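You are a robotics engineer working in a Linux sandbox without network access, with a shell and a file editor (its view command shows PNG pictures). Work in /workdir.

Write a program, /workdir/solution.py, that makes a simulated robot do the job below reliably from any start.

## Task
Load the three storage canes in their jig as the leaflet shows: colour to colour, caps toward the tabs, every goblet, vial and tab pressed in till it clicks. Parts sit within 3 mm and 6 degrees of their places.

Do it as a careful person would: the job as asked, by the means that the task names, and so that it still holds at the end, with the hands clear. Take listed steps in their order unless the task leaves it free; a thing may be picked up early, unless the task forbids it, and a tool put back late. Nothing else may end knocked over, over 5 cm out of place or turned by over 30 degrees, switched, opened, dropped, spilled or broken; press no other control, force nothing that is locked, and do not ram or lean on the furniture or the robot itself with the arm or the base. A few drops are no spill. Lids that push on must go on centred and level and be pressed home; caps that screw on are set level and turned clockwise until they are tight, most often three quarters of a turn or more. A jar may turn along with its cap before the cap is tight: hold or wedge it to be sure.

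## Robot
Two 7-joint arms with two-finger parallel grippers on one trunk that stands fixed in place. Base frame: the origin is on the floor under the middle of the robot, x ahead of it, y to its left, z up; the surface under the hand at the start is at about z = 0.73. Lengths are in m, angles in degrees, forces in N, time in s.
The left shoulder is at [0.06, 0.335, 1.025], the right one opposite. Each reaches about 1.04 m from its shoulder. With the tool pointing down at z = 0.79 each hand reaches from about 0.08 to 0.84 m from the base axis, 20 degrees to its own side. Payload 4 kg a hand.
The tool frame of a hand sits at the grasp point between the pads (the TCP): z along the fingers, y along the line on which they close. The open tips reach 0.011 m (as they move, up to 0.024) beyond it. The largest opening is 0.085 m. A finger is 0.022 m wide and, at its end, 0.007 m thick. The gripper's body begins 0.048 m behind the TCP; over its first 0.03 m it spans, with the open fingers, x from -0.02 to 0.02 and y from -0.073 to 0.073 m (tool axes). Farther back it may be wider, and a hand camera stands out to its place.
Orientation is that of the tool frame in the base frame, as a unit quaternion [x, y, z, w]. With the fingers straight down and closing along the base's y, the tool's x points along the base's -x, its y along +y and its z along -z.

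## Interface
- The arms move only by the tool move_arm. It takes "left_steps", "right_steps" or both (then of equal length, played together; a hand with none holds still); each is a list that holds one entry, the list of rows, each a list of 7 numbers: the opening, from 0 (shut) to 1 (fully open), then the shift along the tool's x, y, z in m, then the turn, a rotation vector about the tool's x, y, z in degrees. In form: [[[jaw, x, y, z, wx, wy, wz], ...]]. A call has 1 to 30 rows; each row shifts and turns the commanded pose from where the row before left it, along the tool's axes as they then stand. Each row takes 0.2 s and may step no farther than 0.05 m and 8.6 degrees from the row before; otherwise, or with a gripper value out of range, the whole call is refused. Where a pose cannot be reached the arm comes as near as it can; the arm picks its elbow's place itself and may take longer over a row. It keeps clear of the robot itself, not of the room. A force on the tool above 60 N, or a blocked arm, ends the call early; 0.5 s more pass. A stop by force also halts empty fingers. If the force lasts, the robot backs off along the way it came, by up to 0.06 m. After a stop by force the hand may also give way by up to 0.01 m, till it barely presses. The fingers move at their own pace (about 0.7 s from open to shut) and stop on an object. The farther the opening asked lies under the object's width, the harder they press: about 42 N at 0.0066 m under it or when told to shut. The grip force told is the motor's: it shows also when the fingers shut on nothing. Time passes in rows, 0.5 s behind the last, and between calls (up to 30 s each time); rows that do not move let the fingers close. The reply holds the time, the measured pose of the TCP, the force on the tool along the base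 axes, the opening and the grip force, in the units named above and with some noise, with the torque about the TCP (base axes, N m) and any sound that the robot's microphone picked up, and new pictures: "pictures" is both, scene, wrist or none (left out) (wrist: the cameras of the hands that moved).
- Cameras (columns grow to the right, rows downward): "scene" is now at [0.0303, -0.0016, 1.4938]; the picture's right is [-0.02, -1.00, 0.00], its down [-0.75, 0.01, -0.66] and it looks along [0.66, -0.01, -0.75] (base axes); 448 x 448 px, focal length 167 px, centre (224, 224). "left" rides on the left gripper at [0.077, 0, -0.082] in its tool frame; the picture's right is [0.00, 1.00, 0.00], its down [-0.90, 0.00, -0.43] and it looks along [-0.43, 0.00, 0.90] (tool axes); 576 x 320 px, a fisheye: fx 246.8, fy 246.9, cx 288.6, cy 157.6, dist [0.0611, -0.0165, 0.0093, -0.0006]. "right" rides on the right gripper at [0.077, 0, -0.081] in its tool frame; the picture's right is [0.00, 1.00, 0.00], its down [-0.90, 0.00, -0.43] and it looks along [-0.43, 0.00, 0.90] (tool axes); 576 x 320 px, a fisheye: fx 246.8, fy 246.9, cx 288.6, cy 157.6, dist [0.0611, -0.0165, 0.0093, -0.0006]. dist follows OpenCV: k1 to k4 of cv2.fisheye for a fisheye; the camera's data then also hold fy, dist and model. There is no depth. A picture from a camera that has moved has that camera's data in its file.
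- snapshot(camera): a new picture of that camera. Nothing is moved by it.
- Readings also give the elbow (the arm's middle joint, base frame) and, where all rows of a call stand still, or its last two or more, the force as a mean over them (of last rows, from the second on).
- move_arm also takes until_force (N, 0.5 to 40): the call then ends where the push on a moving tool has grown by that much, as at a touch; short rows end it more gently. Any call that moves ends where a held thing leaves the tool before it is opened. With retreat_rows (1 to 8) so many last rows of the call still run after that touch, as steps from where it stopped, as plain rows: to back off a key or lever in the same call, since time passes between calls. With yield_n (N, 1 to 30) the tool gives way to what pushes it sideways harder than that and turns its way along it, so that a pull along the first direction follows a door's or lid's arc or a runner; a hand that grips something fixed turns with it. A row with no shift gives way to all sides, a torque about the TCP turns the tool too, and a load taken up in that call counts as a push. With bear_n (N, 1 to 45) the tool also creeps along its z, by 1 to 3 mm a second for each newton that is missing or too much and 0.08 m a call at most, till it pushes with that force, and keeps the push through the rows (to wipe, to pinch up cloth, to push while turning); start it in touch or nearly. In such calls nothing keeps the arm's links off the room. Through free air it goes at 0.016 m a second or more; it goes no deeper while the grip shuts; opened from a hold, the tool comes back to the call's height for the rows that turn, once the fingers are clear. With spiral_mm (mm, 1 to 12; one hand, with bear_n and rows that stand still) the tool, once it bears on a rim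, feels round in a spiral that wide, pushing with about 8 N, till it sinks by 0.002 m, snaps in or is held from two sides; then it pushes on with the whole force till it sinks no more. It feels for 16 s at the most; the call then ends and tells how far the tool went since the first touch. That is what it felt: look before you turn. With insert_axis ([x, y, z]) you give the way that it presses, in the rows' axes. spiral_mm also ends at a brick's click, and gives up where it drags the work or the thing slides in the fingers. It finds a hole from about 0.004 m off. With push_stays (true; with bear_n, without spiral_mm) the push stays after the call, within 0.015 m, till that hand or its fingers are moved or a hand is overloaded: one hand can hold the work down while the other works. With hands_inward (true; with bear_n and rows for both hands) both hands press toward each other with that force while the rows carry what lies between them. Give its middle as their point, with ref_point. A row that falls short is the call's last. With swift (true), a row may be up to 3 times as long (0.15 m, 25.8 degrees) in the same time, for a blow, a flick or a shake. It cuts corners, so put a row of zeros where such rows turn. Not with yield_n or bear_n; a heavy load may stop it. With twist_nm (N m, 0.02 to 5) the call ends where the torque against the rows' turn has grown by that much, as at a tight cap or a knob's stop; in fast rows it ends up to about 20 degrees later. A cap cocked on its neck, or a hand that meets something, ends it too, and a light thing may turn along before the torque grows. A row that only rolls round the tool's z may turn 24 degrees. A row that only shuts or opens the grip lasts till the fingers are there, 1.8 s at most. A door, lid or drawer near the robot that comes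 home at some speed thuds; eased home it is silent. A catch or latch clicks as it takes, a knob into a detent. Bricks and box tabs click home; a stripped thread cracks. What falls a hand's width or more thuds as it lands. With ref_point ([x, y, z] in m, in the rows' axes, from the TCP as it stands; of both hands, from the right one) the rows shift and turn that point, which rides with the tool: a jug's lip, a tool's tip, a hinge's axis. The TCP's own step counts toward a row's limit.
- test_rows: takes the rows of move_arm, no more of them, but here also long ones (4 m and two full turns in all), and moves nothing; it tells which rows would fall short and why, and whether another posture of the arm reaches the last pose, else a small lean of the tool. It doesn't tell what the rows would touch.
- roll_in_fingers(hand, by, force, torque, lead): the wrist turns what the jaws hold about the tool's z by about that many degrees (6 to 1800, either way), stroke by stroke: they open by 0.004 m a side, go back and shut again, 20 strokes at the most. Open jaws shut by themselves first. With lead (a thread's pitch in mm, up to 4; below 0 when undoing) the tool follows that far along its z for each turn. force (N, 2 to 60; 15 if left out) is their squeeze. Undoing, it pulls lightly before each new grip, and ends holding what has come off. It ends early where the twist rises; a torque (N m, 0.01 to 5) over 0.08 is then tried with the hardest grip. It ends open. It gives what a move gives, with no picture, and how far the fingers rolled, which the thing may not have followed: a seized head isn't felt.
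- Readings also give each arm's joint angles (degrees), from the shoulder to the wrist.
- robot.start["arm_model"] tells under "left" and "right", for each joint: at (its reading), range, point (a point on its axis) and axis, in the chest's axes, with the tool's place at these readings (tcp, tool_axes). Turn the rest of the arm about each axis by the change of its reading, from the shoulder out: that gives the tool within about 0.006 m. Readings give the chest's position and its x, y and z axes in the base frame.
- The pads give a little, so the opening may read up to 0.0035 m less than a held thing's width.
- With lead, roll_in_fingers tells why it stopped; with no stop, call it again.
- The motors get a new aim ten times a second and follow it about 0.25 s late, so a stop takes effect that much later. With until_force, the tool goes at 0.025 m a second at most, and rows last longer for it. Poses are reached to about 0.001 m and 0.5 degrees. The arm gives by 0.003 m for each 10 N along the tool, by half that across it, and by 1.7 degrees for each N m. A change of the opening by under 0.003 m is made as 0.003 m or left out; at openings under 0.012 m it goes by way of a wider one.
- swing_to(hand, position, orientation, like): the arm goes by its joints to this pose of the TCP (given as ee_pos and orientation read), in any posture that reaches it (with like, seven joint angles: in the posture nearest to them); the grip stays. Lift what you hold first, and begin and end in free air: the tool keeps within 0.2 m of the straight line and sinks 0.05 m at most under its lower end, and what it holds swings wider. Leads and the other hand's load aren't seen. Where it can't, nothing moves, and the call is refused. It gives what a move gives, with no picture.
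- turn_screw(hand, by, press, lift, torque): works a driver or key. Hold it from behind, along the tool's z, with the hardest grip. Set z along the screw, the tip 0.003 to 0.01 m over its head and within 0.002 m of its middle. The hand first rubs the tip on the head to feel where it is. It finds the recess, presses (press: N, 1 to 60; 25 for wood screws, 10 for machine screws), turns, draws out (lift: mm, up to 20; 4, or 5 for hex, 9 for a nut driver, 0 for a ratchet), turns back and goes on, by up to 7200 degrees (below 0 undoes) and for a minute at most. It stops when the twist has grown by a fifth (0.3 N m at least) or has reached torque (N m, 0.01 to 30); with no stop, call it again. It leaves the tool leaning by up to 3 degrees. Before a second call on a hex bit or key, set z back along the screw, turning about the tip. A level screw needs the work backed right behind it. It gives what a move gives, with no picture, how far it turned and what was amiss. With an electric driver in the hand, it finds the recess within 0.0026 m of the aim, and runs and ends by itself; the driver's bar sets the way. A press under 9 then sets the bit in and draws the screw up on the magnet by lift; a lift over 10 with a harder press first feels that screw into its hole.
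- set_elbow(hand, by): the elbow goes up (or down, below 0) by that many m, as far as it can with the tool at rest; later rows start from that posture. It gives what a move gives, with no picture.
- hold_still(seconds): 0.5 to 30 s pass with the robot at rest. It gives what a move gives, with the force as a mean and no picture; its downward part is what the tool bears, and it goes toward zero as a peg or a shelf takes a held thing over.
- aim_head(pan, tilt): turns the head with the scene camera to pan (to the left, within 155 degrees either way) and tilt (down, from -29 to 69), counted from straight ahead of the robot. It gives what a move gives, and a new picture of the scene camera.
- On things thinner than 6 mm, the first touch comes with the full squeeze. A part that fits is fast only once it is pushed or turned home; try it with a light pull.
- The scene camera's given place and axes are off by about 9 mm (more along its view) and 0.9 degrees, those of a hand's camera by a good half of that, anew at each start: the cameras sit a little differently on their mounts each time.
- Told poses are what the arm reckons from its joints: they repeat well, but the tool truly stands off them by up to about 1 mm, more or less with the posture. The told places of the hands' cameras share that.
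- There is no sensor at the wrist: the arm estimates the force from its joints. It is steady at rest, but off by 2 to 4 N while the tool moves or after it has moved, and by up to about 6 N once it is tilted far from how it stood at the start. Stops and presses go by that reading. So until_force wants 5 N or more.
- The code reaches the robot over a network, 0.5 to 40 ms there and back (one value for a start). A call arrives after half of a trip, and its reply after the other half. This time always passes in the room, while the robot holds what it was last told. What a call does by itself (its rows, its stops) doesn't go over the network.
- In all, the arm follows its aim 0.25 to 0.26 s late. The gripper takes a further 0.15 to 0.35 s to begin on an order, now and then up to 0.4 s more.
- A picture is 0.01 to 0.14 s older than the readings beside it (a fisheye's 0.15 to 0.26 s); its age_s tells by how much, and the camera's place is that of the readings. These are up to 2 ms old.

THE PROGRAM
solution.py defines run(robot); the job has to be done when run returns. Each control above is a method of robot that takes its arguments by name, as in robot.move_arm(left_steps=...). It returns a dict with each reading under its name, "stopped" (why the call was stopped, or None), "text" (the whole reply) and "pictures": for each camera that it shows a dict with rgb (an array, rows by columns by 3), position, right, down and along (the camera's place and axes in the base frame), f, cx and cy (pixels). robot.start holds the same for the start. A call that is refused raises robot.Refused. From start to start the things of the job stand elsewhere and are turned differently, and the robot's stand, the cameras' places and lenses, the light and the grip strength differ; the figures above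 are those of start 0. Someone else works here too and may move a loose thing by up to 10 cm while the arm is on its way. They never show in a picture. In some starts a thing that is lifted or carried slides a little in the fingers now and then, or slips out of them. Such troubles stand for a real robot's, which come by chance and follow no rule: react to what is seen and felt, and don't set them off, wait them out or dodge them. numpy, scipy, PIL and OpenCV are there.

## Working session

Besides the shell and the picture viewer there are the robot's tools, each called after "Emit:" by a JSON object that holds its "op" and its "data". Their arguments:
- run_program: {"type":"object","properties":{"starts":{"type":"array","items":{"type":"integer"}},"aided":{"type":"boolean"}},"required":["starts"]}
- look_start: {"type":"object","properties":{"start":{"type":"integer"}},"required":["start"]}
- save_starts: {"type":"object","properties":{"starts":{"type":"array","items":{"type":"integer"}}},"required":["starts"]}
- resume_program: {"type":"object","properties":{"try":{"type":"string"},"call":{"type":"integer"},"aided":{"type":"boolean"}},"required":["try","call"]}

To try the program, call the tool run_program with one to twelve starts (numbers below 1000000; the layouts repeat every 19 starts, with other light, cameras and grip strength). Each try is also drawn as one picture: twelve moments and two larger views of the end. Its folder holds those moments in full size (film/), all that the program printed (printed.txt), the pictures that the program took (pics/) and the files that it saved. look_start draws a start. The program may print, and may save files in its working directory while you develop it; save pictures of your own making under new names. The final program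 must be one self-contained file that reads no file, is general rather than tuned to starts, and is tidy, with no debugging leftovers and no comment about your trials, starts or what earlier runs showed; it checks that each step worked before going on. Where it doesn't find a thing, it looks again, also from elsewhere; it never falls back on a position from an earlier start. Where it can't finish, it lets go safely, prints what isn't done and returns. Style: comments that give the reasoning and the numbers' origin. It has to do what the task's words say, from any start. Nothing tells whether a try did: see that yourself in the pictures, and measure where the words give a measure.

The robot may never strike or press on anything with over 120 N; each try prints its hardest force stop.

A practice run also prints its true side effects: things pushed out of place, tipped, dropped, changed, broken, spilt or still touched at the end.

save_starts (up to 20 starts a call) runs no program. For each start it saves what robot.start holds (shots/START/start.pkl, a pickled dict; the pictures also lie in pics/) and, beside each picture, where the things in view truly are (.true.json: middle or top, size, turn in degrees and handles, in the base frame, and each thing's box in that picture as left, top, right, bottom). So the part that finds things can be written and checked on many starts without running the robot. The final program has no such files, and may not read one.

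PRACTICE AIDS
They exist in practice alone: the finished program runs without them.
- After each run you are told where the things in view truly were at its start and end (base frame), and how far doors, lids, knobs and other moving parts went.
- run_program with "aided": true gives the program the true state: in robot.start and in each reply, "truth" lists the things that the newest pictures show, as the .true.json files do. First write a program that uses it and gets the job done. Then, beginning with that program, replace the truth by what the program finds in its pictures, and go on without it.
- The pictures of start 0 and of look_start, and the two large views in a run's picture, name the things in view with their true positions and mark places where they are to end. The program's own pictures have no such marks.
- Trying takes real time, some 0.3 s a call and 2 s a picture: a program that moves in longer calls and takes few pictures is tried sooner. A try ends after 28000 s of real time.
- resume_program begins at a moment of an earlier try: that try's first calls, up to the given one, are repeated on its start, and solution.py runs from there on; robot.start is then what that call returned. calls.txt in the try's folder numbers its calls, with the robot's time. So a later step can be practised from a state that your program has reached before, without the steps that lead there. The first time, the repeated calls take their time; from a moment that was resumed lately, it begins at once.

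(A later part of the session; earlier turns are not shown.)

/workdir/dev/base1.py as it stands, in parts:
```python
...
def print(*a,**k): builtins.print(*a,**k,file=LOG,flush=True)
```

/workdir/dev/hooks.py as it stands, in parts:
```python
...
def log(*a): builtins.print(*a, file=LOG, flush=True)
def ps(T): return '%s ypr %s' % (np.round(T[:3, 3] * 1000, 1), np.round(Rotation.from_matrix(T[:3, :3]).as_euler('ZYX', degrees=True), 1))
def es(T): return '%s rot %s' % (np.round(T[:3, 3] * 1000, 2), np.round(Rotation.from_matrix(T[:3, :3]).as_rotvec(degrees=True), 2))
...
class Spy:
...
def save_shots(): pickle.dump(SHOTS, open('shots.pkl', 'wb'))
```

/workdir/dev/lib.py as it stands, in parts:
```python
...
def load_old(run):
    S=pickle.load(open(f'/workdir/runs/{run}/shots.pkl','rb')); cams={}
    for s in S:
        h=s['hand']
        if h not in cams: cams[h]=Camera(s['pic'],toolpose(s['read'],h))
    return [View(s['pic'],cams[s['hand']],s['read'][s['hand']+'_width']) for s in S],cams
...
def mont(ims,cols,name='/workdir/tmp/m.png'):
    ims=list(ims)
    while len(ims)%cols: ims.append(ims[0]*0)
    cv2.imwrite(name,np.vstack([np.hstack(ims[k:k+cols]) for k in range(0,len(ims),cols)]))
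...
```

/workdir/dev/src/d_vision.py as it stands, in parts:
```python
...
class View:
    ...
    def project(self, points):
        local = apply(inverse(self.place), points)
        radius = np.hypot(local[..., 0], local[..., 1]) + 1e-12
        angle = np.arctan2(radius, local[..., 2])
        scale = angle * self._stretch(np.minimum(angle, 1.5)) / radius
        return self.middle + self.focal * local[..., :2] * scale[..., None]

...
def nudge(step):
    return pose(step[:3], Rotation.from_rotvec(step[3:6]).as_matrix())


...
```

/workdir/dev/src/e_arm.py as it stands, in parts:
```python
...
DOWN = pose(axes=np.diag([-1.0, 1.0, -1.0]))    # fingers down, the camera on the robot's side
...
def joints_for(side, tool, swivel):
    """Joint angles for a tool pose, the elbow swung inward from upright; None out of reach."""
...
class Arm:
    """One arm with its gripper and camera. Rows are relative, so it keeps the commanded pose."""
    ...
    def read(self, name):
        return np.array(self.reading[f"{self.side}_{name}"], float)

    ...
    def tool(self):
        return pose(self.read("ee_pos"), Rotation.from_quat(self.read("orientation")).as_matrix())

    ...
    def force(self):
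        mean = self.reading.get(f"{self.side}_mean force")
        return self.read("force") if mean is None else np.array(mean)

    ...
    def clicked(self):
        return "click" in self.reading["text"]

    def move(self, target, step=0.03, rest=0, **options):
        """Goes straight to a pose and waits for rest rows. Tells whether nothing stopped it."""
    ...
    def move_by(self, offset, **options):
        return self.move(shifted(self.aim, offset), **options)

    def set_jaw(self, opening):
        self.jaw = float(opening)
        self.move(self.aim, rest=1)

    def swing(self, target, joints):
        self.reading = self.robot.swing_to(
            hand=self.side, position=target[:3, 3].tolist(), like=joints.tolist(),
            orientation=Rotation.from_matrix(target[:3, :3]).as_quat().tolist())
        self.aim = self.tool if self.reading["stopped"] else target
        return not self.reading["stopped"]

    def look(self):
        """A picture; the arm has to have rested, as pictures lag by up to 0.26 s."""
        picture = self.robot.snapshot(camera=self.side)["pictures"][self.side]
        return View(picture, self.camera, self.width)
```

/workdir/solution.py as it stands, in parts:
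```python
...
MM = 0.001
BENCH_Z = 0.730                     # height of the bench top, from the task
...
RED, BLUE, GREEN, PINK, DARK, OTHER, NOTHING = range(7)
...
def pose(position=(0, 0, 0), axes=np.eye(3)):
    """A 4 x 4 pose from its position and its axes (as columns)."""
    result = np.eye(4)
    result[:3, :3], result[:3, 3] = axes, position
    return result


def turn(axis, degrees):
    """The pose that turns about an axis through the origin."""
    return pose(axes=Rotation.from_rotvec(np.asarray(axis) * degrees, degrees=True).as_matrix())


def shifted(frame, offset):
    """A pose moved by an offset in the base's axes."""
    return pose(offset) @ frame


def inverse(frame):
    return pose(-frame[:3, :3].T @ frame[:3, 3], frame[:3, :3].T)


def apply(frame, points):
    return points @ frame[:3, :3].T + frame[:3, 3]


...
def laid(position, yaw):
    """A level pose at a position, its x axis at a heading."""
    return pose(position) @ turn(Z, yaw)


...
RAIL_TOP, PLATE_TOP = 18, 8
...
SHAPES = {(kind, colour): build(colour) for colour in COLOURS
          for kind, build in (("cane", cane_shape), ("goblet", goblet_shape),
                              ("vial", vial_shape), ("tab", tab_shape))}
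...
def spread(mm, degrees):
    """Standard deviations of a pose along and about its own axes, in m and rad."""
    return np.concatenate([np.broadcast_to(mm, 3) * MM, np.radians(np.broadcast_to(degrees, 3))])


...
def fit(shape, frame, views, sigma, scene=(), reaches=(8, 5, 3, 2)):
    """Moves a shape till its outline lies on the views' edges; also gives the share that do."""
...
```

View /workdir/tmp/m.png

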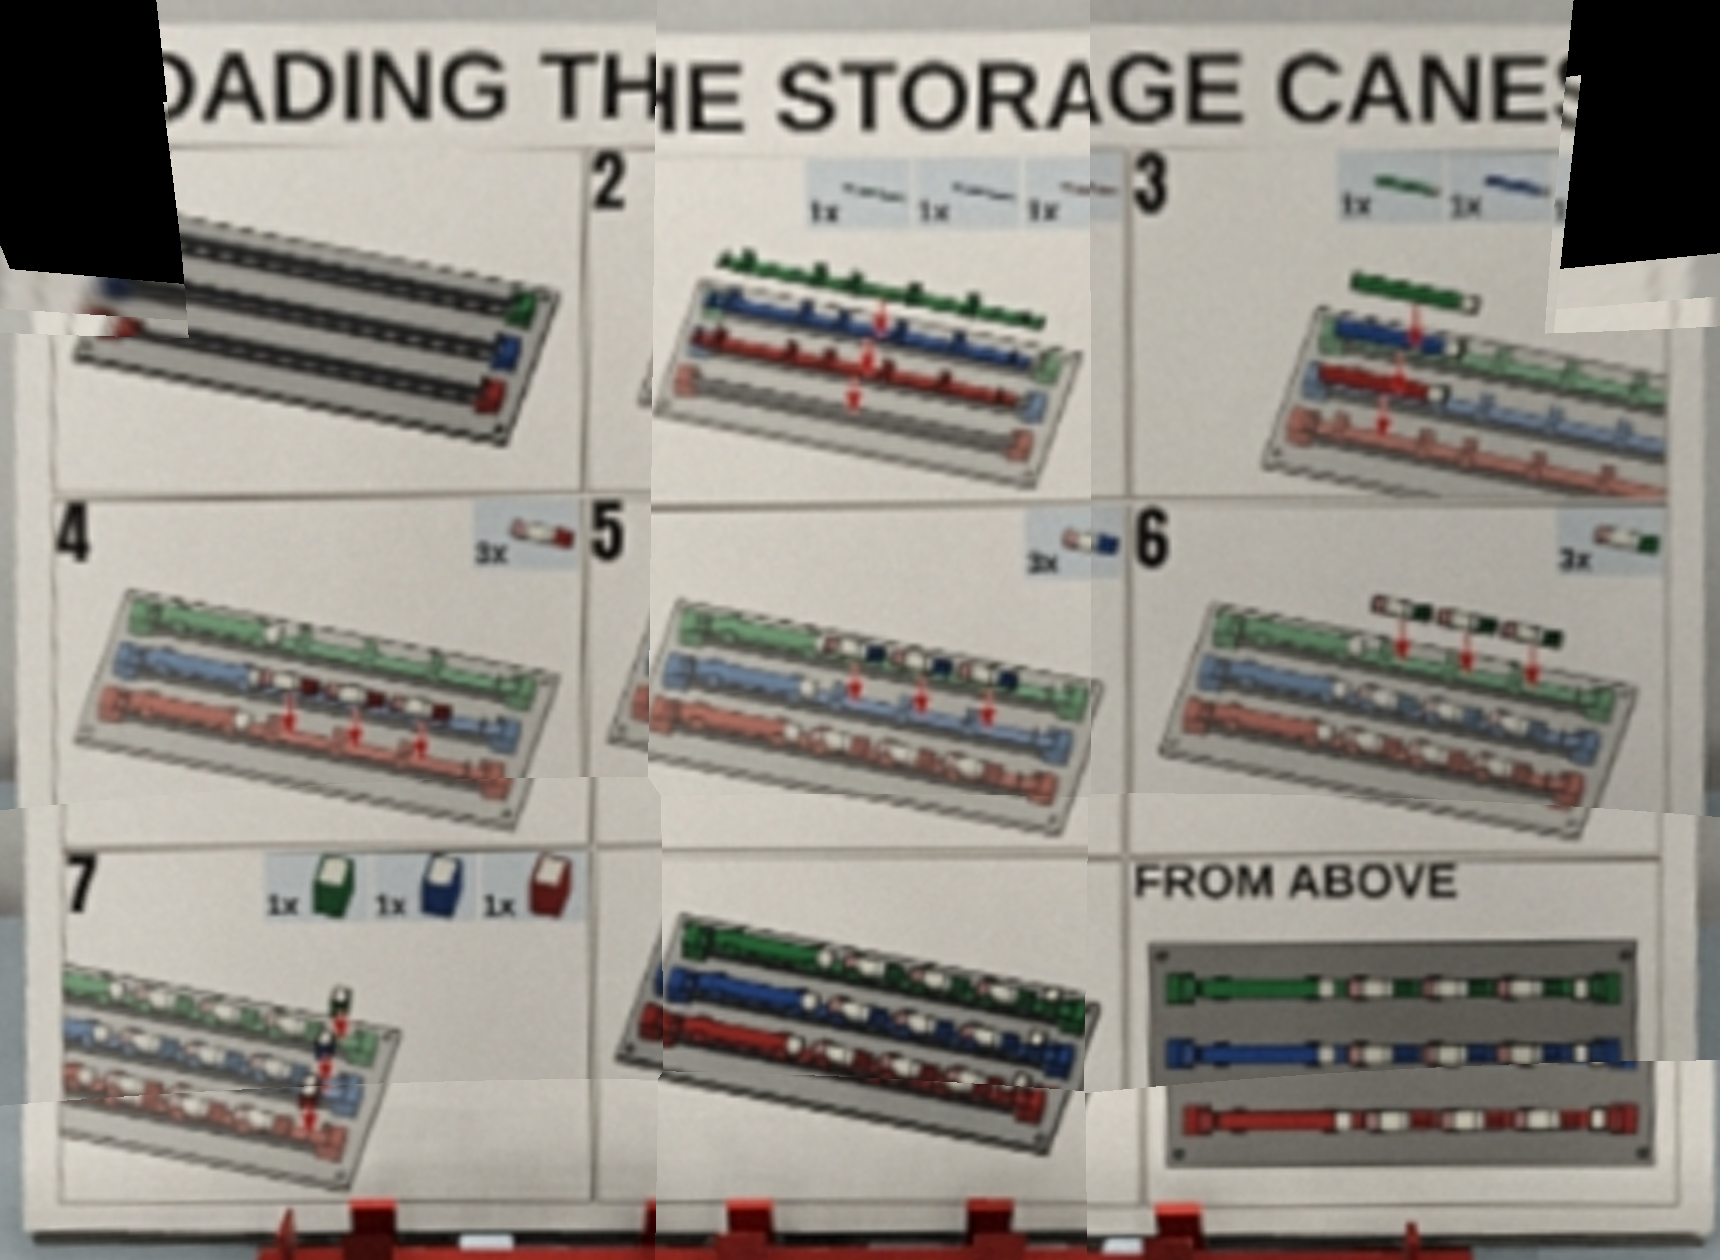

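```bash
cd /workdir; cat > tmp/l2.py <<'E'
exec(open('/workdir/dev/lib.py').read())
V,c=load_old('003_start0'); cam=c['right']
cam.error=nudge(np.array([-2.18e-3,-1.3e-3,6.09e-3,*np.radians([0.02,-0.07,-0.49])]))
def rect(v,x0,tilt,u,w):
    o=np.array([x0,-0.05,0.73]); up=np.array([np.sin(np.radians(tilt)),0,np.cos(np.radians(tilt))])
    P=o-u[None,:,None]*Y+w[:,None,None]*up
    return cv2.remap(v.rgb,v.project(P).astype(np.float32),None,cv2.INTER_CUBIC)
u=np.arange(0.06,0.215,0.5e-3); w=np.arange(0.11,0.02,-0.5e-3)
best=[]
for x0 in np.arange(0.82,0.86,0.002):
  for tilt in range(20,40,2):
    a,b=[cv2.cvtColor(rect(V[i],x0,tilt,u,w),cv2.COLOR_RGB2GRAY) for i in (9,6)]; c=cv2.cvtColor(rect(V[8],x0,tilt,u,w),cv2.COLOR_RGB2GRAY)
    best.append((np.corrcoef(a.ravel(),b.ravel())[0,1]+np.corrcoef(a.ravel(),c.ravel())[0,1],x0,tilt))
best.sort(reverse=True); print(best[:4]); _,x0,tilt=best[0]
u=np.arange(0.06,0.205,0.08e-3); w=np.arange(0.095,0.015,-0.08e-3)
im=rect(V[9],x0,tilt,u,w)
cv2.imwrite('/workdir/tmp/m.png',np.clip(im[:,:,::-1]*1.7,0,255).astype(np.uint8))
E
python3 tmp/l2.py
```

```text
[(np.float64(1.3667830707532787), np.float64(0.83), 38), (np.float64(1.366030070913566), np.float64(0.832), 38), (np.float64(1.35959679126176), np.float64(0.834), 38), (np.float64(1.3578270014376699), np.float64(0.828), 38)]
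```

View /workdir/tmp/m.png

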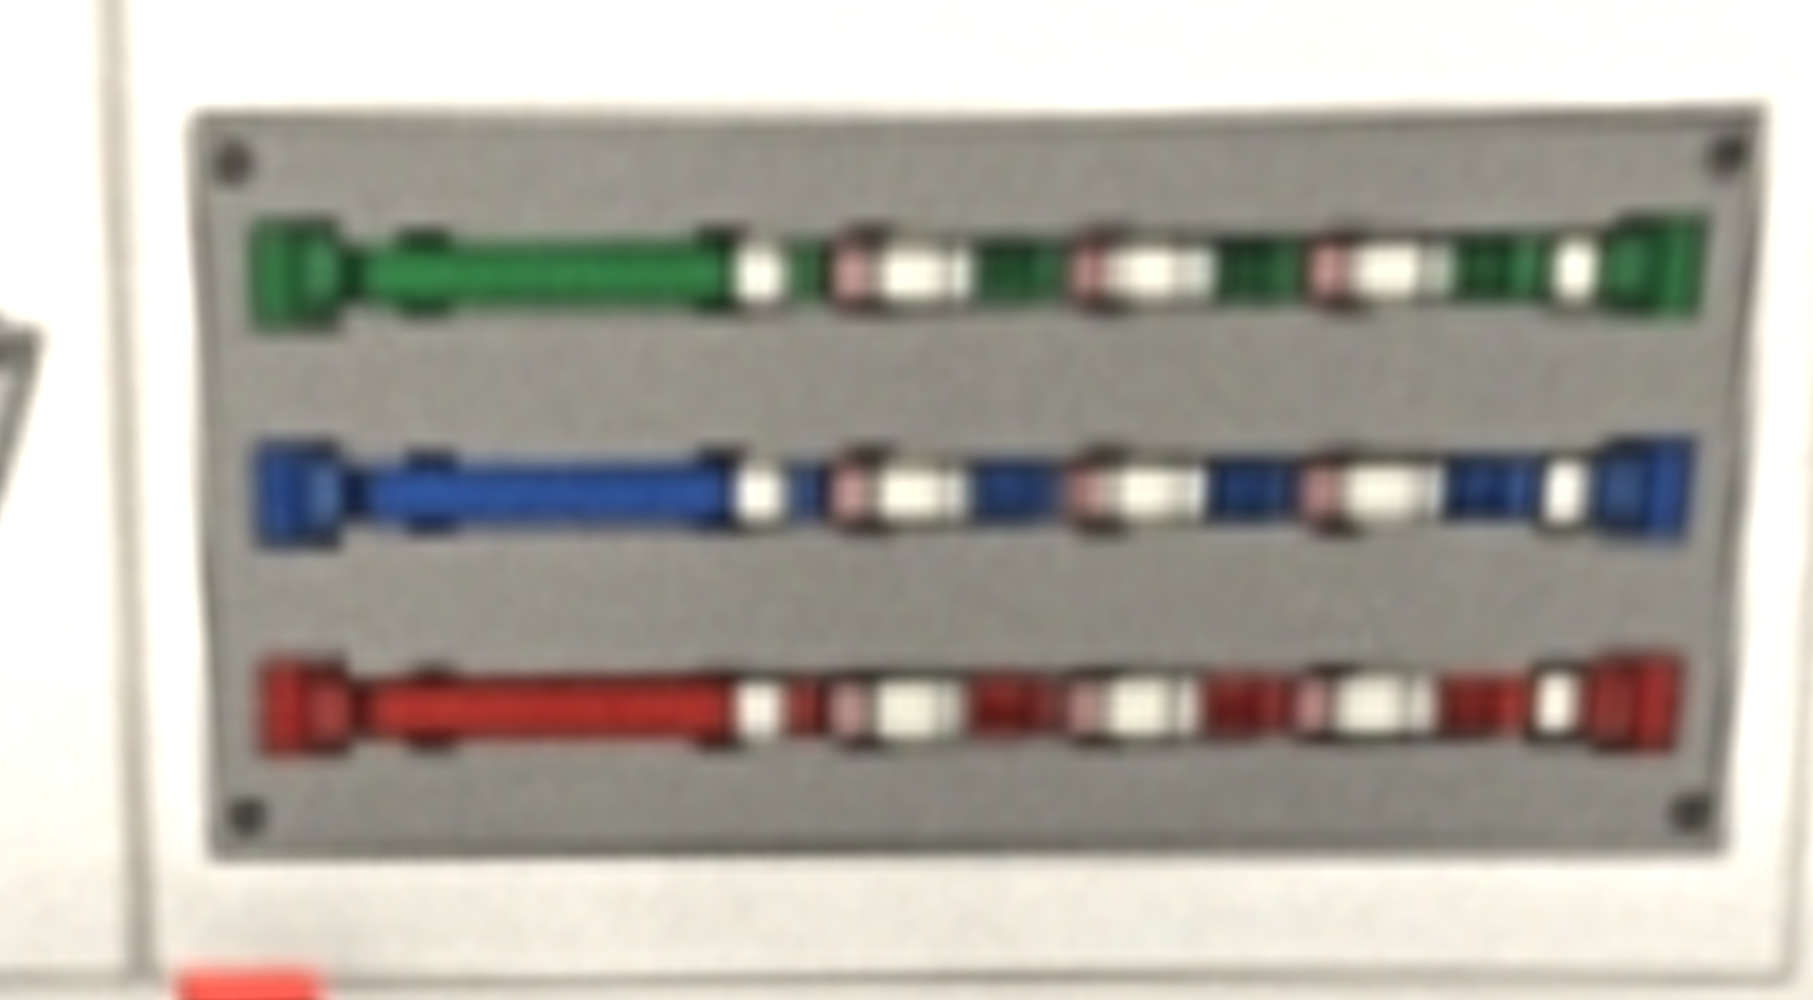

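```bash
cd /workdir; tail -1 runs/007_start3/log.txt | sed 's/^jig /JIG0=np.array(/; s/ err /);ERR0=np.array(/; s/$/)/' > dev/st3.py
sed -i 's/return "click" in self.reading\["text"\]/return "snap" in self.reading["text"].split("heard:")[-1]/' dev/src/e_arm.py
cat > dev/e6.py <<'E'
def run(robot):
    try: run2(Spy(robot))
    finally: save_shots()
def run2(robot):
    st=robot.start; st['pictures']={h:robot.snapshot(camera=h)['pictures'][h] for h in ('left','right')}
    R=Arm(robot,'right'); R.camera.error=ERR0; jig=JIG0; R.jaw=0.028
    def sw(a,T,s=15): a.swing(T,joints_for(a.side,T,s))
    def true(name,near=None):
        v=R.look(); p=R.tool[:3,3] if near is None else near
        c=sorted([t for t in robot.truth if name in t['name']],key=lambda t:np.linalg.norm(np.array(t['centre'])-p))
        if c: log('TRUE',c[0]['name'],c[0]['centre'],c[0]['yaw'],c[0]['tilt'])
        return (c[0] if c else None),v
    cane=jig@pose((0,0,RAIL_TOP*MM)); col=BLUE
    def push(lim=40,d=0.001):
        for k in range(40):
            R.move_by((0,0,-d),rest=2)
            if R.force[2]>lim or R.clicked: break
    def hold(sh,G,name,sig):
        t,v=true(name); held,q=fit(sh,v.tool@inverse(G),[v],sig); log('held',es(inverse(v.tool@inverse(G))@held),q); return inverse(held)@v.tool
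    def tube_(name,p,yaw,kind,s,off,roll):
        sh=SHAPES[kind,col]
        fr=laid(p,yaw)@turn(X,roll); G=pose((off,0,0.0242-0.004))@DOWN
        sw(R,shifted(fr@G,(0,0,0.1)),0 if roll else 15)
        R.set_jaw(0.028); R.move(fr@G@pose((0,0,-0.03)),rest=2); t,v=true(name,fr[:3,3]); fr,q=fit(sh,fr,[v],spread((2,2,.3),(.01,.5,3))); log('part',ps(fr),q)
        R.move(fr@G,step=0.004,until_force=8); R.set_jaw(0); R.move_by((0,0,0.1))
        goal=cane@pose((s,0,0.0082)); sw(R,shifted(goal@G,(0,0,0.1))); R.move(shifted(goal@G,(0,0,0.016)),rest=2)
        G=hold(sh,G,name,spread((2,.3,1),(.01,2,1)))
        log('goal tcp',ps(goal@G))
        R.move(shifted(goal@G,(0,0,0.004)),step=0.004,rest=2)
        push()
        R.set_jaw(0.024); R.move_by((0,0,0.04),rest=2); true(name); R.move_by((0,0,0.08))
    tube_('blue practice',(0.564,0.25,0.748),-4,'vial',0.093,0.007,18)
    tube_('blue straw',(0.406,-0.311,0.736),40,'goblet',-0.088,0,0)
    # tab
    sh=SHAPES['tab',col]; name='blue cane tab'
    def lying(p,label_yaw): return laid(p,label_yaw)@turn(Y,90)      # z = label, x = down
    fr=lying((0.46,-0.405,0.736),82)
    G=turn(Y,-90)@pose((0,0,0.0242-0.004))@turn(Z,180)@DOWN
    sw(R,shifted(fr@G,(0,0,0.1)),25); R.set_jaw(0.032); R.move(shifted(fr@G,(0,0,0.03)),rest=2); t,v=true(name)
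    fr,q=fit(sh,fr,[v],spread((.3,2,2),(5,.5,.5))); log('part',ps(fr),q)
    R.move(fr@G,step=0.004,until_force=8); R.set_jaw(0); R.move_by((0,0,0.1))
    fr=lying((0.42,-0.12,0.736),-60)
    sw(R,shifted(fr@G,(0,0,0.1))); R.move(shifted(fr@G,(0,0,0.01))); R.move(shifted(fr@G,(0,0,-0.002)),step=0.003,until_force=6); R.set_jaw(0.032)
    R.move_by((0,0,0.04),rest=2); t,v=true(name); fr,q=fit(sh,fr,[v],spread((.3,2,2),(5,.5,.5))); log('part',ps(fr),q)
    # hand on the label side, 50 degrees from upright, camera up
    G=turn(Y,-40)@pose((-0.0055,0,0.0242-0.0015))@DOWN
    log('tilt pose',ps(fr@G),(fr@G)[:3,0])
    R.move_by((0,0,0.06)); sw(R,shifted(fr@G,(0,0,0.1))); R.move(shifted(fr@G,(0,0,0.03)),rest=2); true(name)
    R.move(fr@G,step=0.004,until_force=8); R.set_jaw(0); R.move_by((0,0,0.03),rest=2)
    G=hold(sh,G,name,spread((2,.3,2),(1,3,1)))
    up=fr@turn(Y,-75); low=apply(up,sh.corners)[:,2].min(); up=shifted(up,(0,0,BENCH_Z-low))
    R.move(shifted(up@G,(0,0,0.03)),rest=2); true(name); R.move(shifted(up@G,(0,0,0.005))); R.move(shifted(up@G,(0,0,-0.002)),step=0.002,until_force=6)
    R.set_jaw(0.032); R.move_by((0,0,0.03),rest=2); t,v=true(name)
    fr=pose((*up[:2,3],BENCH_Z+0.0085),(fr@turn(Y,-90))[:3,:3])
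    G=pose((-0.004,0,0.0242-0.002))@DOWN
    R.move(shifted(fr@G,(0,0,0.03)),rest=2); t,v=true(name); fr,q=fit(sh,fr,[v],spread((3,2,.3),(.5,.5,5))); log('part',ps(fr),q)
    R.move(shifted(fr@G,(0,0,0.02))); R.move(fr@G,step=0.004,until_force=8); R.set_jaw(0); R.move_by((0,0,0.1))
    goal=cane@pose((0.1312,0,0.0105))
    sw(R,shifted(goal@G,(0,0,0.1))); R.move(shifted(goal@G,(0,0,0.022)),rest=2); G=hold(sh,G,name,spread((2,.3,1),(1,2,1)))
    log('goal tcp',ps(goal@G))
    R.move(shifted(goal@G,(0,0,0.012)),step=0.004,rest=2); true(name)
    push(30)
    true(name); R.set_jaw(0.028); R.move_by((0,0,0.05),rest=2); true(name)
E
cat dev/src/*.py dev/hooks.py dev/st3.py dev/e6.py > solution.py; python3 - <<'E'
exec(open('/workdir/dev/lib.py').read())
def lying(p,label_yaw): return laid(p,label_yaw)@turn(Y,90)
G=turn(Y,-90)@pose((0,0,0.0242-0.004))@turn(Z,180)@DOWN
for fr in (lying((0.46,-0.405,0.736),82),lying((0.42,-0.12,0.736),-60)):
    print((fr@G).round(3),joints_for('right',shifted(fr@G,(0,0,.1)),25))
for G in (turn(Y,-40)@pose((-0.0055,0,0.0242-0.0015))@DOWN,turn(Y,-40)@pose((0.0055,0,0.0242-0.0015))@DOWN):
  print((fr@G).round(4),joints_for('right',fr@G,15),joints_for('right',fr@turn(Y,-75)@G,15))
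  print(apply(fr@G,np.array([[11,0,24.2],[-11,0,24.2]])*MM))
fr=laid((0.564,0.25,0.748),-4)@turn(X,18); G=pose((0.007,0,0.0242-0.004))@DOWN; print(joints_for('right',shifted(fr@G,(0,0,.1)),0),joints_for('right',fr@G,0))
E
```

```text
[[ 0.139  0.99   0.     0.46 ]
 [ 0.99  -0.139  0.    -0.405]
 [ 0.     0.    -1.     0.756]
 [ 0.     0.     0.     1.   ]] [ 21.05    34.3138  45.1027 110.1594 -32.0333  48.839  122.9884]
[[ 0.5   -0.866  0.     0.42 ]
 [-0.866 -0.5    0.    -0.12 ]
 [ 0.     0.    -1.     0.756]
 [ 0.     0.     0.     1.   ]] [ 60.5125  35.3233  43.8651 107.6578 -31.61    49.8562 -60.7665]
[[-0.3214  0.866  -0.383   0.4269]
 [ 0.5567  0.5     0.6634 -0.132 ]
 [ 0.766   0.     -0.6428  0.7548]
 [ 0.      0.      0.      1.    ]] [ 10.6235  60.3597  17.1353  97.6235 -58.1944  74.3029 165.7955] [ 63.4276  48.1405  20.33   106.9239  14.8381  35.9103  58.816 ]
[[ 0.4141 -0.1098  0.7477]
 [ 0.4212 -0.1221  0.7308]]
[[-0.3214  0.866  -0.383   0.4305]
 [ 0.5567  0.5     0.6634 -0.1381]
 [ 0.766   0.     -0.6428  0.7464]
 [ 0.      0.      0.      1.    ]] [  9.6958  61.5857  16.8843  96.5795 -57.8651  74.2332 166.1981] [ 62.4355  47.3668  20.5859 107.5614  15.287   35.5917  59.7279]
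[[ 0.4177 -0.1159  0.7392]
 [ 0.4247 -0.1282  0.7224]]
[ 43.7809  66.2944  -0.      29.6617 -12.6898  70.9554 134.9946] [ 43.7809  71.4722   0.      36.5332 -13.9854  59.2281 138.054 ]
```

```bash
cd /workdir; sed -i 's/lying((0.42,-0.12,0.736),-60)/lying((0.42,-0.05,0.736),-100)/' dev/e6.py; cat dev/src/*.py dev/hooks.py dev/st3.py dev/e6.py > solution.py; python3 - <<'E'
exec(open('/workdir/dev/lib.py').read())
def lying(p,label_yaw): return laid(p,label_yaw)@turn(Y,90)
fr=lying((0.42,-0.05,0.736),-100)
G=turn(Y,-40)@pose((-0.0055,0,0.0242-0.0015))@DOWN
print(joints_for('right',shifted(fr@G,(0,0,.1)),15),joints_for('right',fr@G,15),joints_for('right',fr@turn(Y,-75)@G,15))
print(joints_for('right',fr@turn(Y,-90)@pose((0,0,0.0242-0.004))@turn(Z,180)@DOWN,15),(fr@turn(Y,-90)@DOWN).round(2))
E
```

```text
[ 24.4561  39.3177  24.0055 130.9814 -97.0199  62.345  162.1811] None [57.3829 58.0401 17.7592 77.7818 -1.0485 66.3987 35.6211]
[  52.3099   45.3232   21.2573  103.8625  -26.2037   35.722  -115.233 ] [[ 0.17  0.98  0.    0.42]
 [ 0.98 -0.17  0.   -0.05]
 [ 0.    0.   -1.    0.74]
 [ 0.    0.    0.    1.  ]]
```

Emit:
{"op": "resume_program", "data": {"try": "007_start3", "call": 33, "aided": true}}

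```text
start 3: the program ran to its end; ended at 239 s after 120 calls; force stops 0; side effects: none; picture: runs/008_start3/film.png
truly, at the start (base frame, m): red storage cane middle [0.76, -0.05, 0.748], turned -90.0 degrees; blue storage cane middle [0.68, -0.05, 0.748], turned -90.0 degrees; green storage cane middle [0.72, -0.05, 0.748], turned -90.0 degrees; red straw goblet middle [0.642, -0.412, 0.736], turned 90.0 degrees; red practice vial middle [0.735, 0.249, 0.736], turned -45.0 degrees; red practice vial middle [0.352, 0.095, 0.736], turned 119.0 degrees; red practice vial middle [0.46, 0.028, 0.74], turned 19.0 degrees; red cane tab middle [0.691, -0.245, 0.736], turned 107.0 degrees; blue straw goblet middle [0.406, -0.311, 0.736], turned 40.0 degrees; blue practice vial middle [0.871, 0.233, 0.736], turned 134.0 degrees; blue practice vial middle [0.767, 0.193, 0.736], turned -90.0 degrees; blue practice vial middle [0.564, 0.25, 0.748], turned -4.0 degrees; blue cane tab middle [0.46, -0.405, 0.736], turned -98.0 degrees; green straw goblet middle [0.339, -0.125, 0.736], turned 137.0 degrees; green practice vial middle [0.644, 0.102, 0.736], turned -90.0 degrees; green practice vial middle [0.427, 0.187, 0.736], turned 126.0 degrees
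truly, at the end (base frame, m): red storage cane middle [0.76, -0.05, 0.748], turned -90.0 degrees; blue storage cane middle [0.557, -0.049, 0.754], turned -90.0 degrees; green storage cane middle [0.72, -0.05, 0.748], turned -90.0 degrees; red straw goblet middle [0.642, -0.412, 0.736], turned 90.0 degrees; red practice vial middle [0.735, 0.249, 0.736], turned -45.0 degrees; red practice vial middle [0.352, 0.095, 0.736], turned 119.0 degrees; red practice vial middle [0.46, 0.028, 0.74], turned 19.0 degrees; red cane tab middle [0.691, -0.245, 0.736], turned 107.0 degrees; blue straw goblet middle [0.557, 0.039, 0.756], turned -90.0 degrees; blue practice vial middle [0.871, 0.233, 0.736], turned 134.0 degrees; blue practice vial middle [0.767, 0.193, 0.736], turned -90.0 degrees; blue practice vial middle [0.557, -0.143, 0.756], turned -90.0 degrees; blue cane tab middle [0.557, -0.18, 0.759], turned 90.0 degrees; green straw goblet middle [0.339, -0.125, 0.736], turned 137.0 degrees; green practice vial middle [0.644, 0.102, 0.736], turned -90.0 degrees; green practice vial middle [0.427, 0.187, 0.736], turned 126.0 degrees
```

```bash
cd /workdir; cut -c1-230 runs/008_start3/log.txt | grep -v "snap [0-9]"; cat > tmp/v1.py <<'E'
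exec(open('/workdir/dev/lib.py').read())
V,c=load_old('008_start3')
print(len(V))
mont([cv2.resize(v.picture['rgb'][100:300,200:380,::-1],None,fx=2.2,fy=2.2,interpolation=cv2.INTER_CUBIC) for v in V[-11:]],4)
E
python3 tmp/v1.py
```

```text
   #3 swing r t58 [570.6 243.4 866.9] F [0.4, -0.1, 0.7] w 0.028  
   #4 move_ r t59 [570.8 243.1 867.1] F [0.31, -0.07, 1.06] w 0.028  
   #5 move_ r t60 [570.3 234.3 795.9] F [0.03, -0.19, 0.39] w 0.028  
TRUE blue practice vial [0.564, 0.25, 0.748] -4.0 0
part [563.9 250.3 748.1] ypr [-3.8 -0.1 18. ] 0.7975998431629325
   #7 move_ r t62 [570.3 243.3 767.2] F [-0.2, 0.4, 0.9] w 0.028 {'until_force': 8} 
   #8 move_ r t64 [570.4 243.4 767.6] F [-0.56, 0.69, 0.76] w 0.0124  
   #9 move_ r t65 [570.5 242.7 867.1] F [-0.4, 0.3, -0.3] w 0.0124  
   #10 swing r t69 [ 557.2 -149.7  877.3] F [0.1, 1.0, 0.2] w 0.0124  
   #11 move_ r t70 [ 557.3 -149.2  792.1] F [-0.25, 0.68, -0.68] w 0.0124  
TRUE blue practice vial [0.557, -0.143, 0.772] -90.0 20
held [0.21 0.03 0.31] rot [-0.   -0.37 -0.1 ] 0.7913562369207392
goal tcp [ 557.3 -149.3  776. ] ypr [ 90.2  -0.4 180. ]
   #13 move_ r t72 [ 557.8 -149.6  780.5] F [-0.68, 1.38, 0.39] w 0.0124  
   #14 move_ r t73 [ 557.1 -149.3  779.6] F [-0.59, 0.96, 0.41] w 0.0124  
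   #15 move_ r t74 [ 557.2 -149.4  778.3] F [-0.49, 0.9, 0.24] w 0.0124  
   #16 move_ r t76 [ 557.3 -149.5  777.3] F [-0.52, 0.87, 0.13] w 0.0124  
   #17 move_ r t77 [ 557.1 -149.4  776.4] F [-0.46, 0.64, 0.03] w 0.0124  
   #18 move_ r t78 [ 557.3 -149.3  776.3] F [-0.58, 0.7, 1.93] w 0.0124  
   #19 move_ r t79 [ 557.3 -149.3  776.3] F [-1.21, 0.58, 4.37] w 0.0124  
   #20 move_ r t80 [ 557.4 -149.2  776.3] F [-1.88, 0.41, 6.23] w 0.0124  
   #21 move_ r t81 [ 557.4 -149.2  776.3] F [-2.49, 0.2, 8.1] w 0.0124  
   #22 move_ r t82 [ 557.5 -149.2  776.3] F [-3.02, -0.02, 9.92] w 0.0124  
   #23 move_ r t84 [ 557.5 -149.2  776.2] F [-3.56, -0.54, 11.64] w 0.0124  
   #24 move_ r t85 [ 557.5 -149.2  776.1] F [-3.97, -1.19, 13.37] w 0.0124  
   #25 move_ r t86 [ 557.6 -149.2  776. ] F [-4.53, -1.45, 15.04] w 0.0124  ['heard: snap']
   #26 move_ r t88 [ 556.7 -149.7  776.1] F [-0.2, 0.05, -0.36] w 0.024  
   #27 move_ r t89 [ 556.9 -149.4  808.1] F [-0.05, 0.81, 0.61] w 0.024  
TRUE blue practice vial [0.557, -0.143, 0.756] -90.0 20
   #29 move_ r t90 [ 557.3 -148.8  888.5] F [-0.4, 0.4, 0.0] w 0.024  
   #30 swing r t101 [ 406.4 -310.9  857. ] F [-0.6, -0.5, 1.0] w 0.024  
   #31 move_ r t102 [ 405.8 -310.8  856.3] F [-0.44, -0.44, 0.45] w 0.028  
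   #32 move_ r t104 [ 405.3 -311.2  786.4] F [0.28, 0.18, -0.05] w 0.028  
TRUE blue straw goblet [0.406, -0.311, 0.736] 40.0 0
part [ 407.1 -310.2  736.1] ypr [40.6 -0.1 -0. ] 0.8317772514610275
   #34 move_ r t106 [ 407.4 -310.1  756.8] F [-0.5, 1.0, 0.2] w 0.028 {'until_force': 8} 
   #35 move_ r t107 [ 407.3 -310.   756.7] F [-0.59, 0.79, 0.03] w 0.0124  
   #36 move_ r t109 [ 407.3 -309.4  857.3] F [-0.3, 0.1, 0.3] w 0.0124  
   #37 swing r t118 [556.9  38.6 876.4] F [-0.2, 0.9, 0.4] w 0.0124  
   #38 move_ r t120 [557.1  38.3 792.5] F [0.61, 0.37, -0.75] w 0.0124  
TRUE blue straw goblet [0.557, 0.039, 0.772] -90.0 0
held [-0.45  0.16  0.12] rot [ 0.    0.39 -0.05] 0.7072864846398214
goal tcp [557.   38.3 776.3] ypr [  90.1    0.4 -180. ]
   #40 move_ r t122 [557.4  38.2 780.7] F [0.9, 0.36, -1.17] w 0.0124  
   #41 move_ r t123 [557.1  38.3 779.7] F [0.34, 0.68, -0.95] w 0.0124  
   #42 move_ r t124 [557.1  38.4 778.4] F [0.54, 0.81, -0.7] w 0.0124  
   #43 move_ r t125 [557.3  38.5 777.6] F [0.38, 0.8, -0.66] w 0.0124  
   #44 move_ r t126 [557.3  38.3 776.9] F [0.39, 0.78, 0.33] w 0.0124  
   #45 move_ r t128 [557.4  38.3 776.7] F [0.2, 0.49, 1.71] w 0.0124  
   #46 move_ r t129 [557.5  38.4 776.5] F [-0.01, 0.24, 3.44] w 0.0124  
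   #47 move_ r t130 [557.6  38.6 776.4] F [-0.82, -0.23, 5.5] w 0.0124  
   #48 move_ r t131 [557.6  38.6 776.4] F [-1.48, -0.81, 7.1] w 0.0124  
   #49 move_ r t132 [557.5  38.6 776.4] F [-1.56, 0.27, 8.28] w 0.0124  
   #50 move_ r t133 [557.5  38.6 776.4] F [-2.11, -0.2, 9.78] w 0.0124  
   #51 move_ r t134 [557.5  38.8 776.3] F [-2.61, -0.56, 11.31] w 0.0124  
   #52 move_ r t135 [557.5  38.8 776.3] F [-3.24, -1.05, 12.87] w 0.0124  
   #53 move_ r t136 [557.6  38.8 776.3] F [-3.77, -1.42, 14.26] w 0.0124  ['heard: snap']
   #54 move_ r t138 [557.1  37.8 776.7] F [0.1, 0.72, 0.02] w 0.024  
   #55 move_ r t140 [557.4  38.3 807.6] F [-1.39, 0.64, 1.19] w 0.024  
TRUE blue straw goblet [0.557, 0.039, 0.756] -90.0 0
   #57 move_ r t141 [557.5  37.2 887.7] F [0.4, 0.6, -0.9] w 0.024  
   #58 swing r t145 [ 460.2 -404.9  856.8] F [-0.3, 1.3, -0.4] w 0.024  
   #59 move_ r t146 [ 460.3 -404.8  856.8] F [-0.28, 1.34, -0.41] w 0.032  
   #60 move_ r t147 [ 460.1 -405.1  786.2] F [0.09, -0.02, 1.01] w 0.032  
TRUE blue cane tab [0.46, -0.405, 0.736] -98.0 90
part [ 460.2 -404.2  736. ] ypr [73.7 89.9 -7.2] 0.7935796807848381
   #62 move_ r t150 [ 460.3 -404.1  755.9] F [-1.1, -0.2, 0.7] w 0.032 {'until_force': 8} 
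   #63 move_ r t151 [ 460.3 -404.1  756. ] F [-1.46, -0.22, 0.81] w 0.0164  
   #64 move_ r t152 [ 459.8 -404.3  856.2] F [-1.1, 0.7, 0.0] w 0.0164  
   #65 swing r t165 [420.3 -49.7 856.2] F [1.1, -0.2, 0.3] w 0.016  
   #66 move_ r t166 [420.5 -50.  766.6] F [-0.6, 0.3, 0.1] w 0.016  
   #67 move_ r t168 [420.5 -50.  755.8] F [-0.9, 0.5, 4.7] w 0.016 {'until_force': 6} 
   #68 move_ r t169 [420.6 -50.1 755.8] F [-0.11, 0.88, 0.77] w 0.0324  
   #69 move_ r t171 [420.1 -49.8 794.4] F [-0.83, 0.35, 0.44] w 0.0324  
TRUE blue cane tab [0.421, -0.05, 0.736] 80.0 90
part [421.2 -48.5 736. ] ypr [-80.2  90.   19.4] 0.5004213594386524
tilt pose [418.8 -62.2 754.8] ypr [ 80.4 -50.  180. ] [0.1074 0.634  0.7659]
   #71 move_ r t172 [420.  -50.3 854.7] F [-0.8, 0.3, 0.1] w 0.0324  
   #72 swing r t186 [419.  -62.  854.5] F [-1.2, -0.3, 1.1] w 0.0324  
   #73 move_ r t188 [419. -62. 785.] F [-0.28, -0.34, 0.86] w 0.0324  
TRUE blue cane tab [0.421, -0.05, 0.736] 80.0 90
   #75 move_ r t190 [419.1 -62.3 755.3] F [0.3, 0.1, 0.9] w 0.0324 {'until_force': 8} 
   #76 move_ r t192 [419.1 -62.4 755.2] F [0.25, -0.02, 1.17] w 0.016  
   #77 move_ r t193 [419.2 -62.6 785.2] F [-1.0, -0.54, 0.34] w 0.016  
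TRUE blue cane tab [0.422, -0.05, 0.766] -130.0 90
held [-0.44 -0.02  1.77] rot [0.02 0.99 0.02] 0.49022389237626984
   #79 move_ r t196 [423.9 -34.1 786.3] F [-0.52, 0.66, 0.28] w 0.016  
TRUE blue cane tab [0.421, -0.049, 0.769] 80.0 14
   #81 move_ r t197 [423.9 -34.1 760.2] F [-0.8, 0.3, -0.4] w 0.016  
   #82 move_ r t198 [424.1 -33.9 756.9] F [-0.3, 0.1, -0.1] w 0.016 {'until_force': 6} ["stopped in row 4 (right hand): the force on the tool changed by as much as was asked; the commanded pose now lies on the row's line, as far a
   #83 move_ r t200 [424.  -33.9 756.8] F [-0.52, 0.29, -0.48] w 0.0324  
   #84 move_ r t201 [423.4 -34.2 786.8] F [0.01, 0.71, -0.53] w 0.0324  
TRUE blue cane tab [0.422, -0.045, 0.738] 80.0 0
   #86 move_ r t202 [421.2 -44.9 790.5] F [-1.06, 0.59, 0.01] w 0.0324  
TRUE blue cane tab [0.422, -0.045, 0.738] 80.0 0
part [422.4 -45.6 738.5] ypr [-99.6  -0.1   0. ] 0.7893574969090628
   #88 move_ r t203 [423.1 -42.  780.2] F [-0.9, 0.1, 0.1] w 0.0324  
   #89 move_ r t205 [422.7 -42.  760.3] F [-0.6, 0.3, 1.0] w 0.0324 {'until_force': 8} 
   #90 move_ r t206 [422.7 -42.  760.4] F [-0.44, 0.38, 0.77] w 0.016  
   #91 move_ r t208 [422.7 -42.6 860.8] F [-1.0, 0.4, -0.2] w 0.016  
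   #92 swing r t210 [ 557.5 -176.7  880.7] F [-0.7, 1.3, -1.6] w 0.016  
   #93 move_ r t212 [ 557.3 -176.4  802.9] F [-0.23, 0.14, -0.39] w 0.016  
TRUE blue cane tab [0.557, -0.179, 0.781] 90.0 0
held [-0.08  0.08  0.05] rot [-0.09 -0.01 -0.1 ] 0.36748219536273846
goal tcp [ 557.2 -176.7  780.6] ypr [ 90.2  -0.  179.9]
   #95 move_ r t214 [ 557.4 -176.   792.9] F [0.18, -0.07, -0.28] w 0.016  
TRUE blue cane tab [0.557, -0.179, 0.771] 90.0 0
   #97 move_ r t215 [ 557.2 -176.1  791.8] F [0.22, -0.13, -0.67] w 0.016  
   #98 move_ r t216 [ 557.3 -176.1  791. ] F [0.02, 0.0, -0.87] w 0.016  
   #99 move_ r t217 [ 557.3 -176.2  789.8] F [0.12, 0.02, -0.86] w 0.016  
   #100 move_ r t218 [ 557.5 -176.2  788.5] F [-0.02, -0.18, -0.97] w 0.016  
   #101 move_ r t219 [ 557.6 -176.7  787.7] F [-0.08, -0.7, 0.06] w 0.016  
   #102 move_ r t220 [ 557.8 -176.8  786.5] F [-0.23, -1.21, 0.05] w 0.016  
   #103 move_ r t222 [ 557.5 -176.9  785.4] F [-0.47, -0.76, -0.36] w 0.016  
   #104 move_ r t223 [ 557.5 -176.5  784.3] F [-0.54, -0.76, -0.22] w 0.016  
   #105 move_ r t224 [ 557.3 -177.   783.4] F [-0.37, -0.69, -0.24] w 0.016  
   #106 move_ r t225 [ 557.4 -177.   782.5] F [-0.6, -0.54, 0.07] w 0.016  
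   #107 move_ r t226 [ 557.5 -176.9  781.7] F [-0.36, -0.19, 0.93] w 0.016  
   #108 move_ r t227 [ 557.5 -176.9  781.7] F [-0.57, -0.21, 2.47] w 0.016  
   #109 move_ r t228 [ 557.7 -176.9  781.7] F [-1.06, -0.4, 4.38] w 0.016  
   #110 move_ r t230 [ 557.8 -177.   781.6] F [-1.64, -0.61, 6.18] w 0.016  
   #111 move_ r t231 [ 557.9 -176.9  781.6] F [-2.43, -1.87, 8.21] w 0.016  
   #112 move_ r t232 [ 557.9 -177.   781.6] F [-3.06, -1.05, 10.11] w 0.016  
   #113 move_ r t233 [ 557.9 -177.   781.5] F [-3.65, -1.15, 11.75] w 0.016  
   #114 move_ r t234 [ 557.9 -177.   781.5] F [-4.27, -1.31, 13.6] w 0.016  
   #115 move_ r t235 [ 557.9 -177.   781.5] F [-4.87, -1.49, 15.45] w 0.016  
   #116 move_ r t236 [ 557.2 -177.3  780.4] F [-5.22, -2.11, 15.69] w 0.016  ['heard: snap']
TRUE blue cane tab [0.557, -0.18, 0.759] 90.0 0
   #118 move_ r t238 [ 557.2 -177.3  780.4] F [-0.76, 0.29, -0.16] w 0.0284  
   #119 move_ r t239 [ 557.5 -176.7  822.8] F [-0.64, 0.99, -0.2] w 0.0284  
TRUE blue cane tab [0.557, -0.18, 0.759] 90.0 0
19
```

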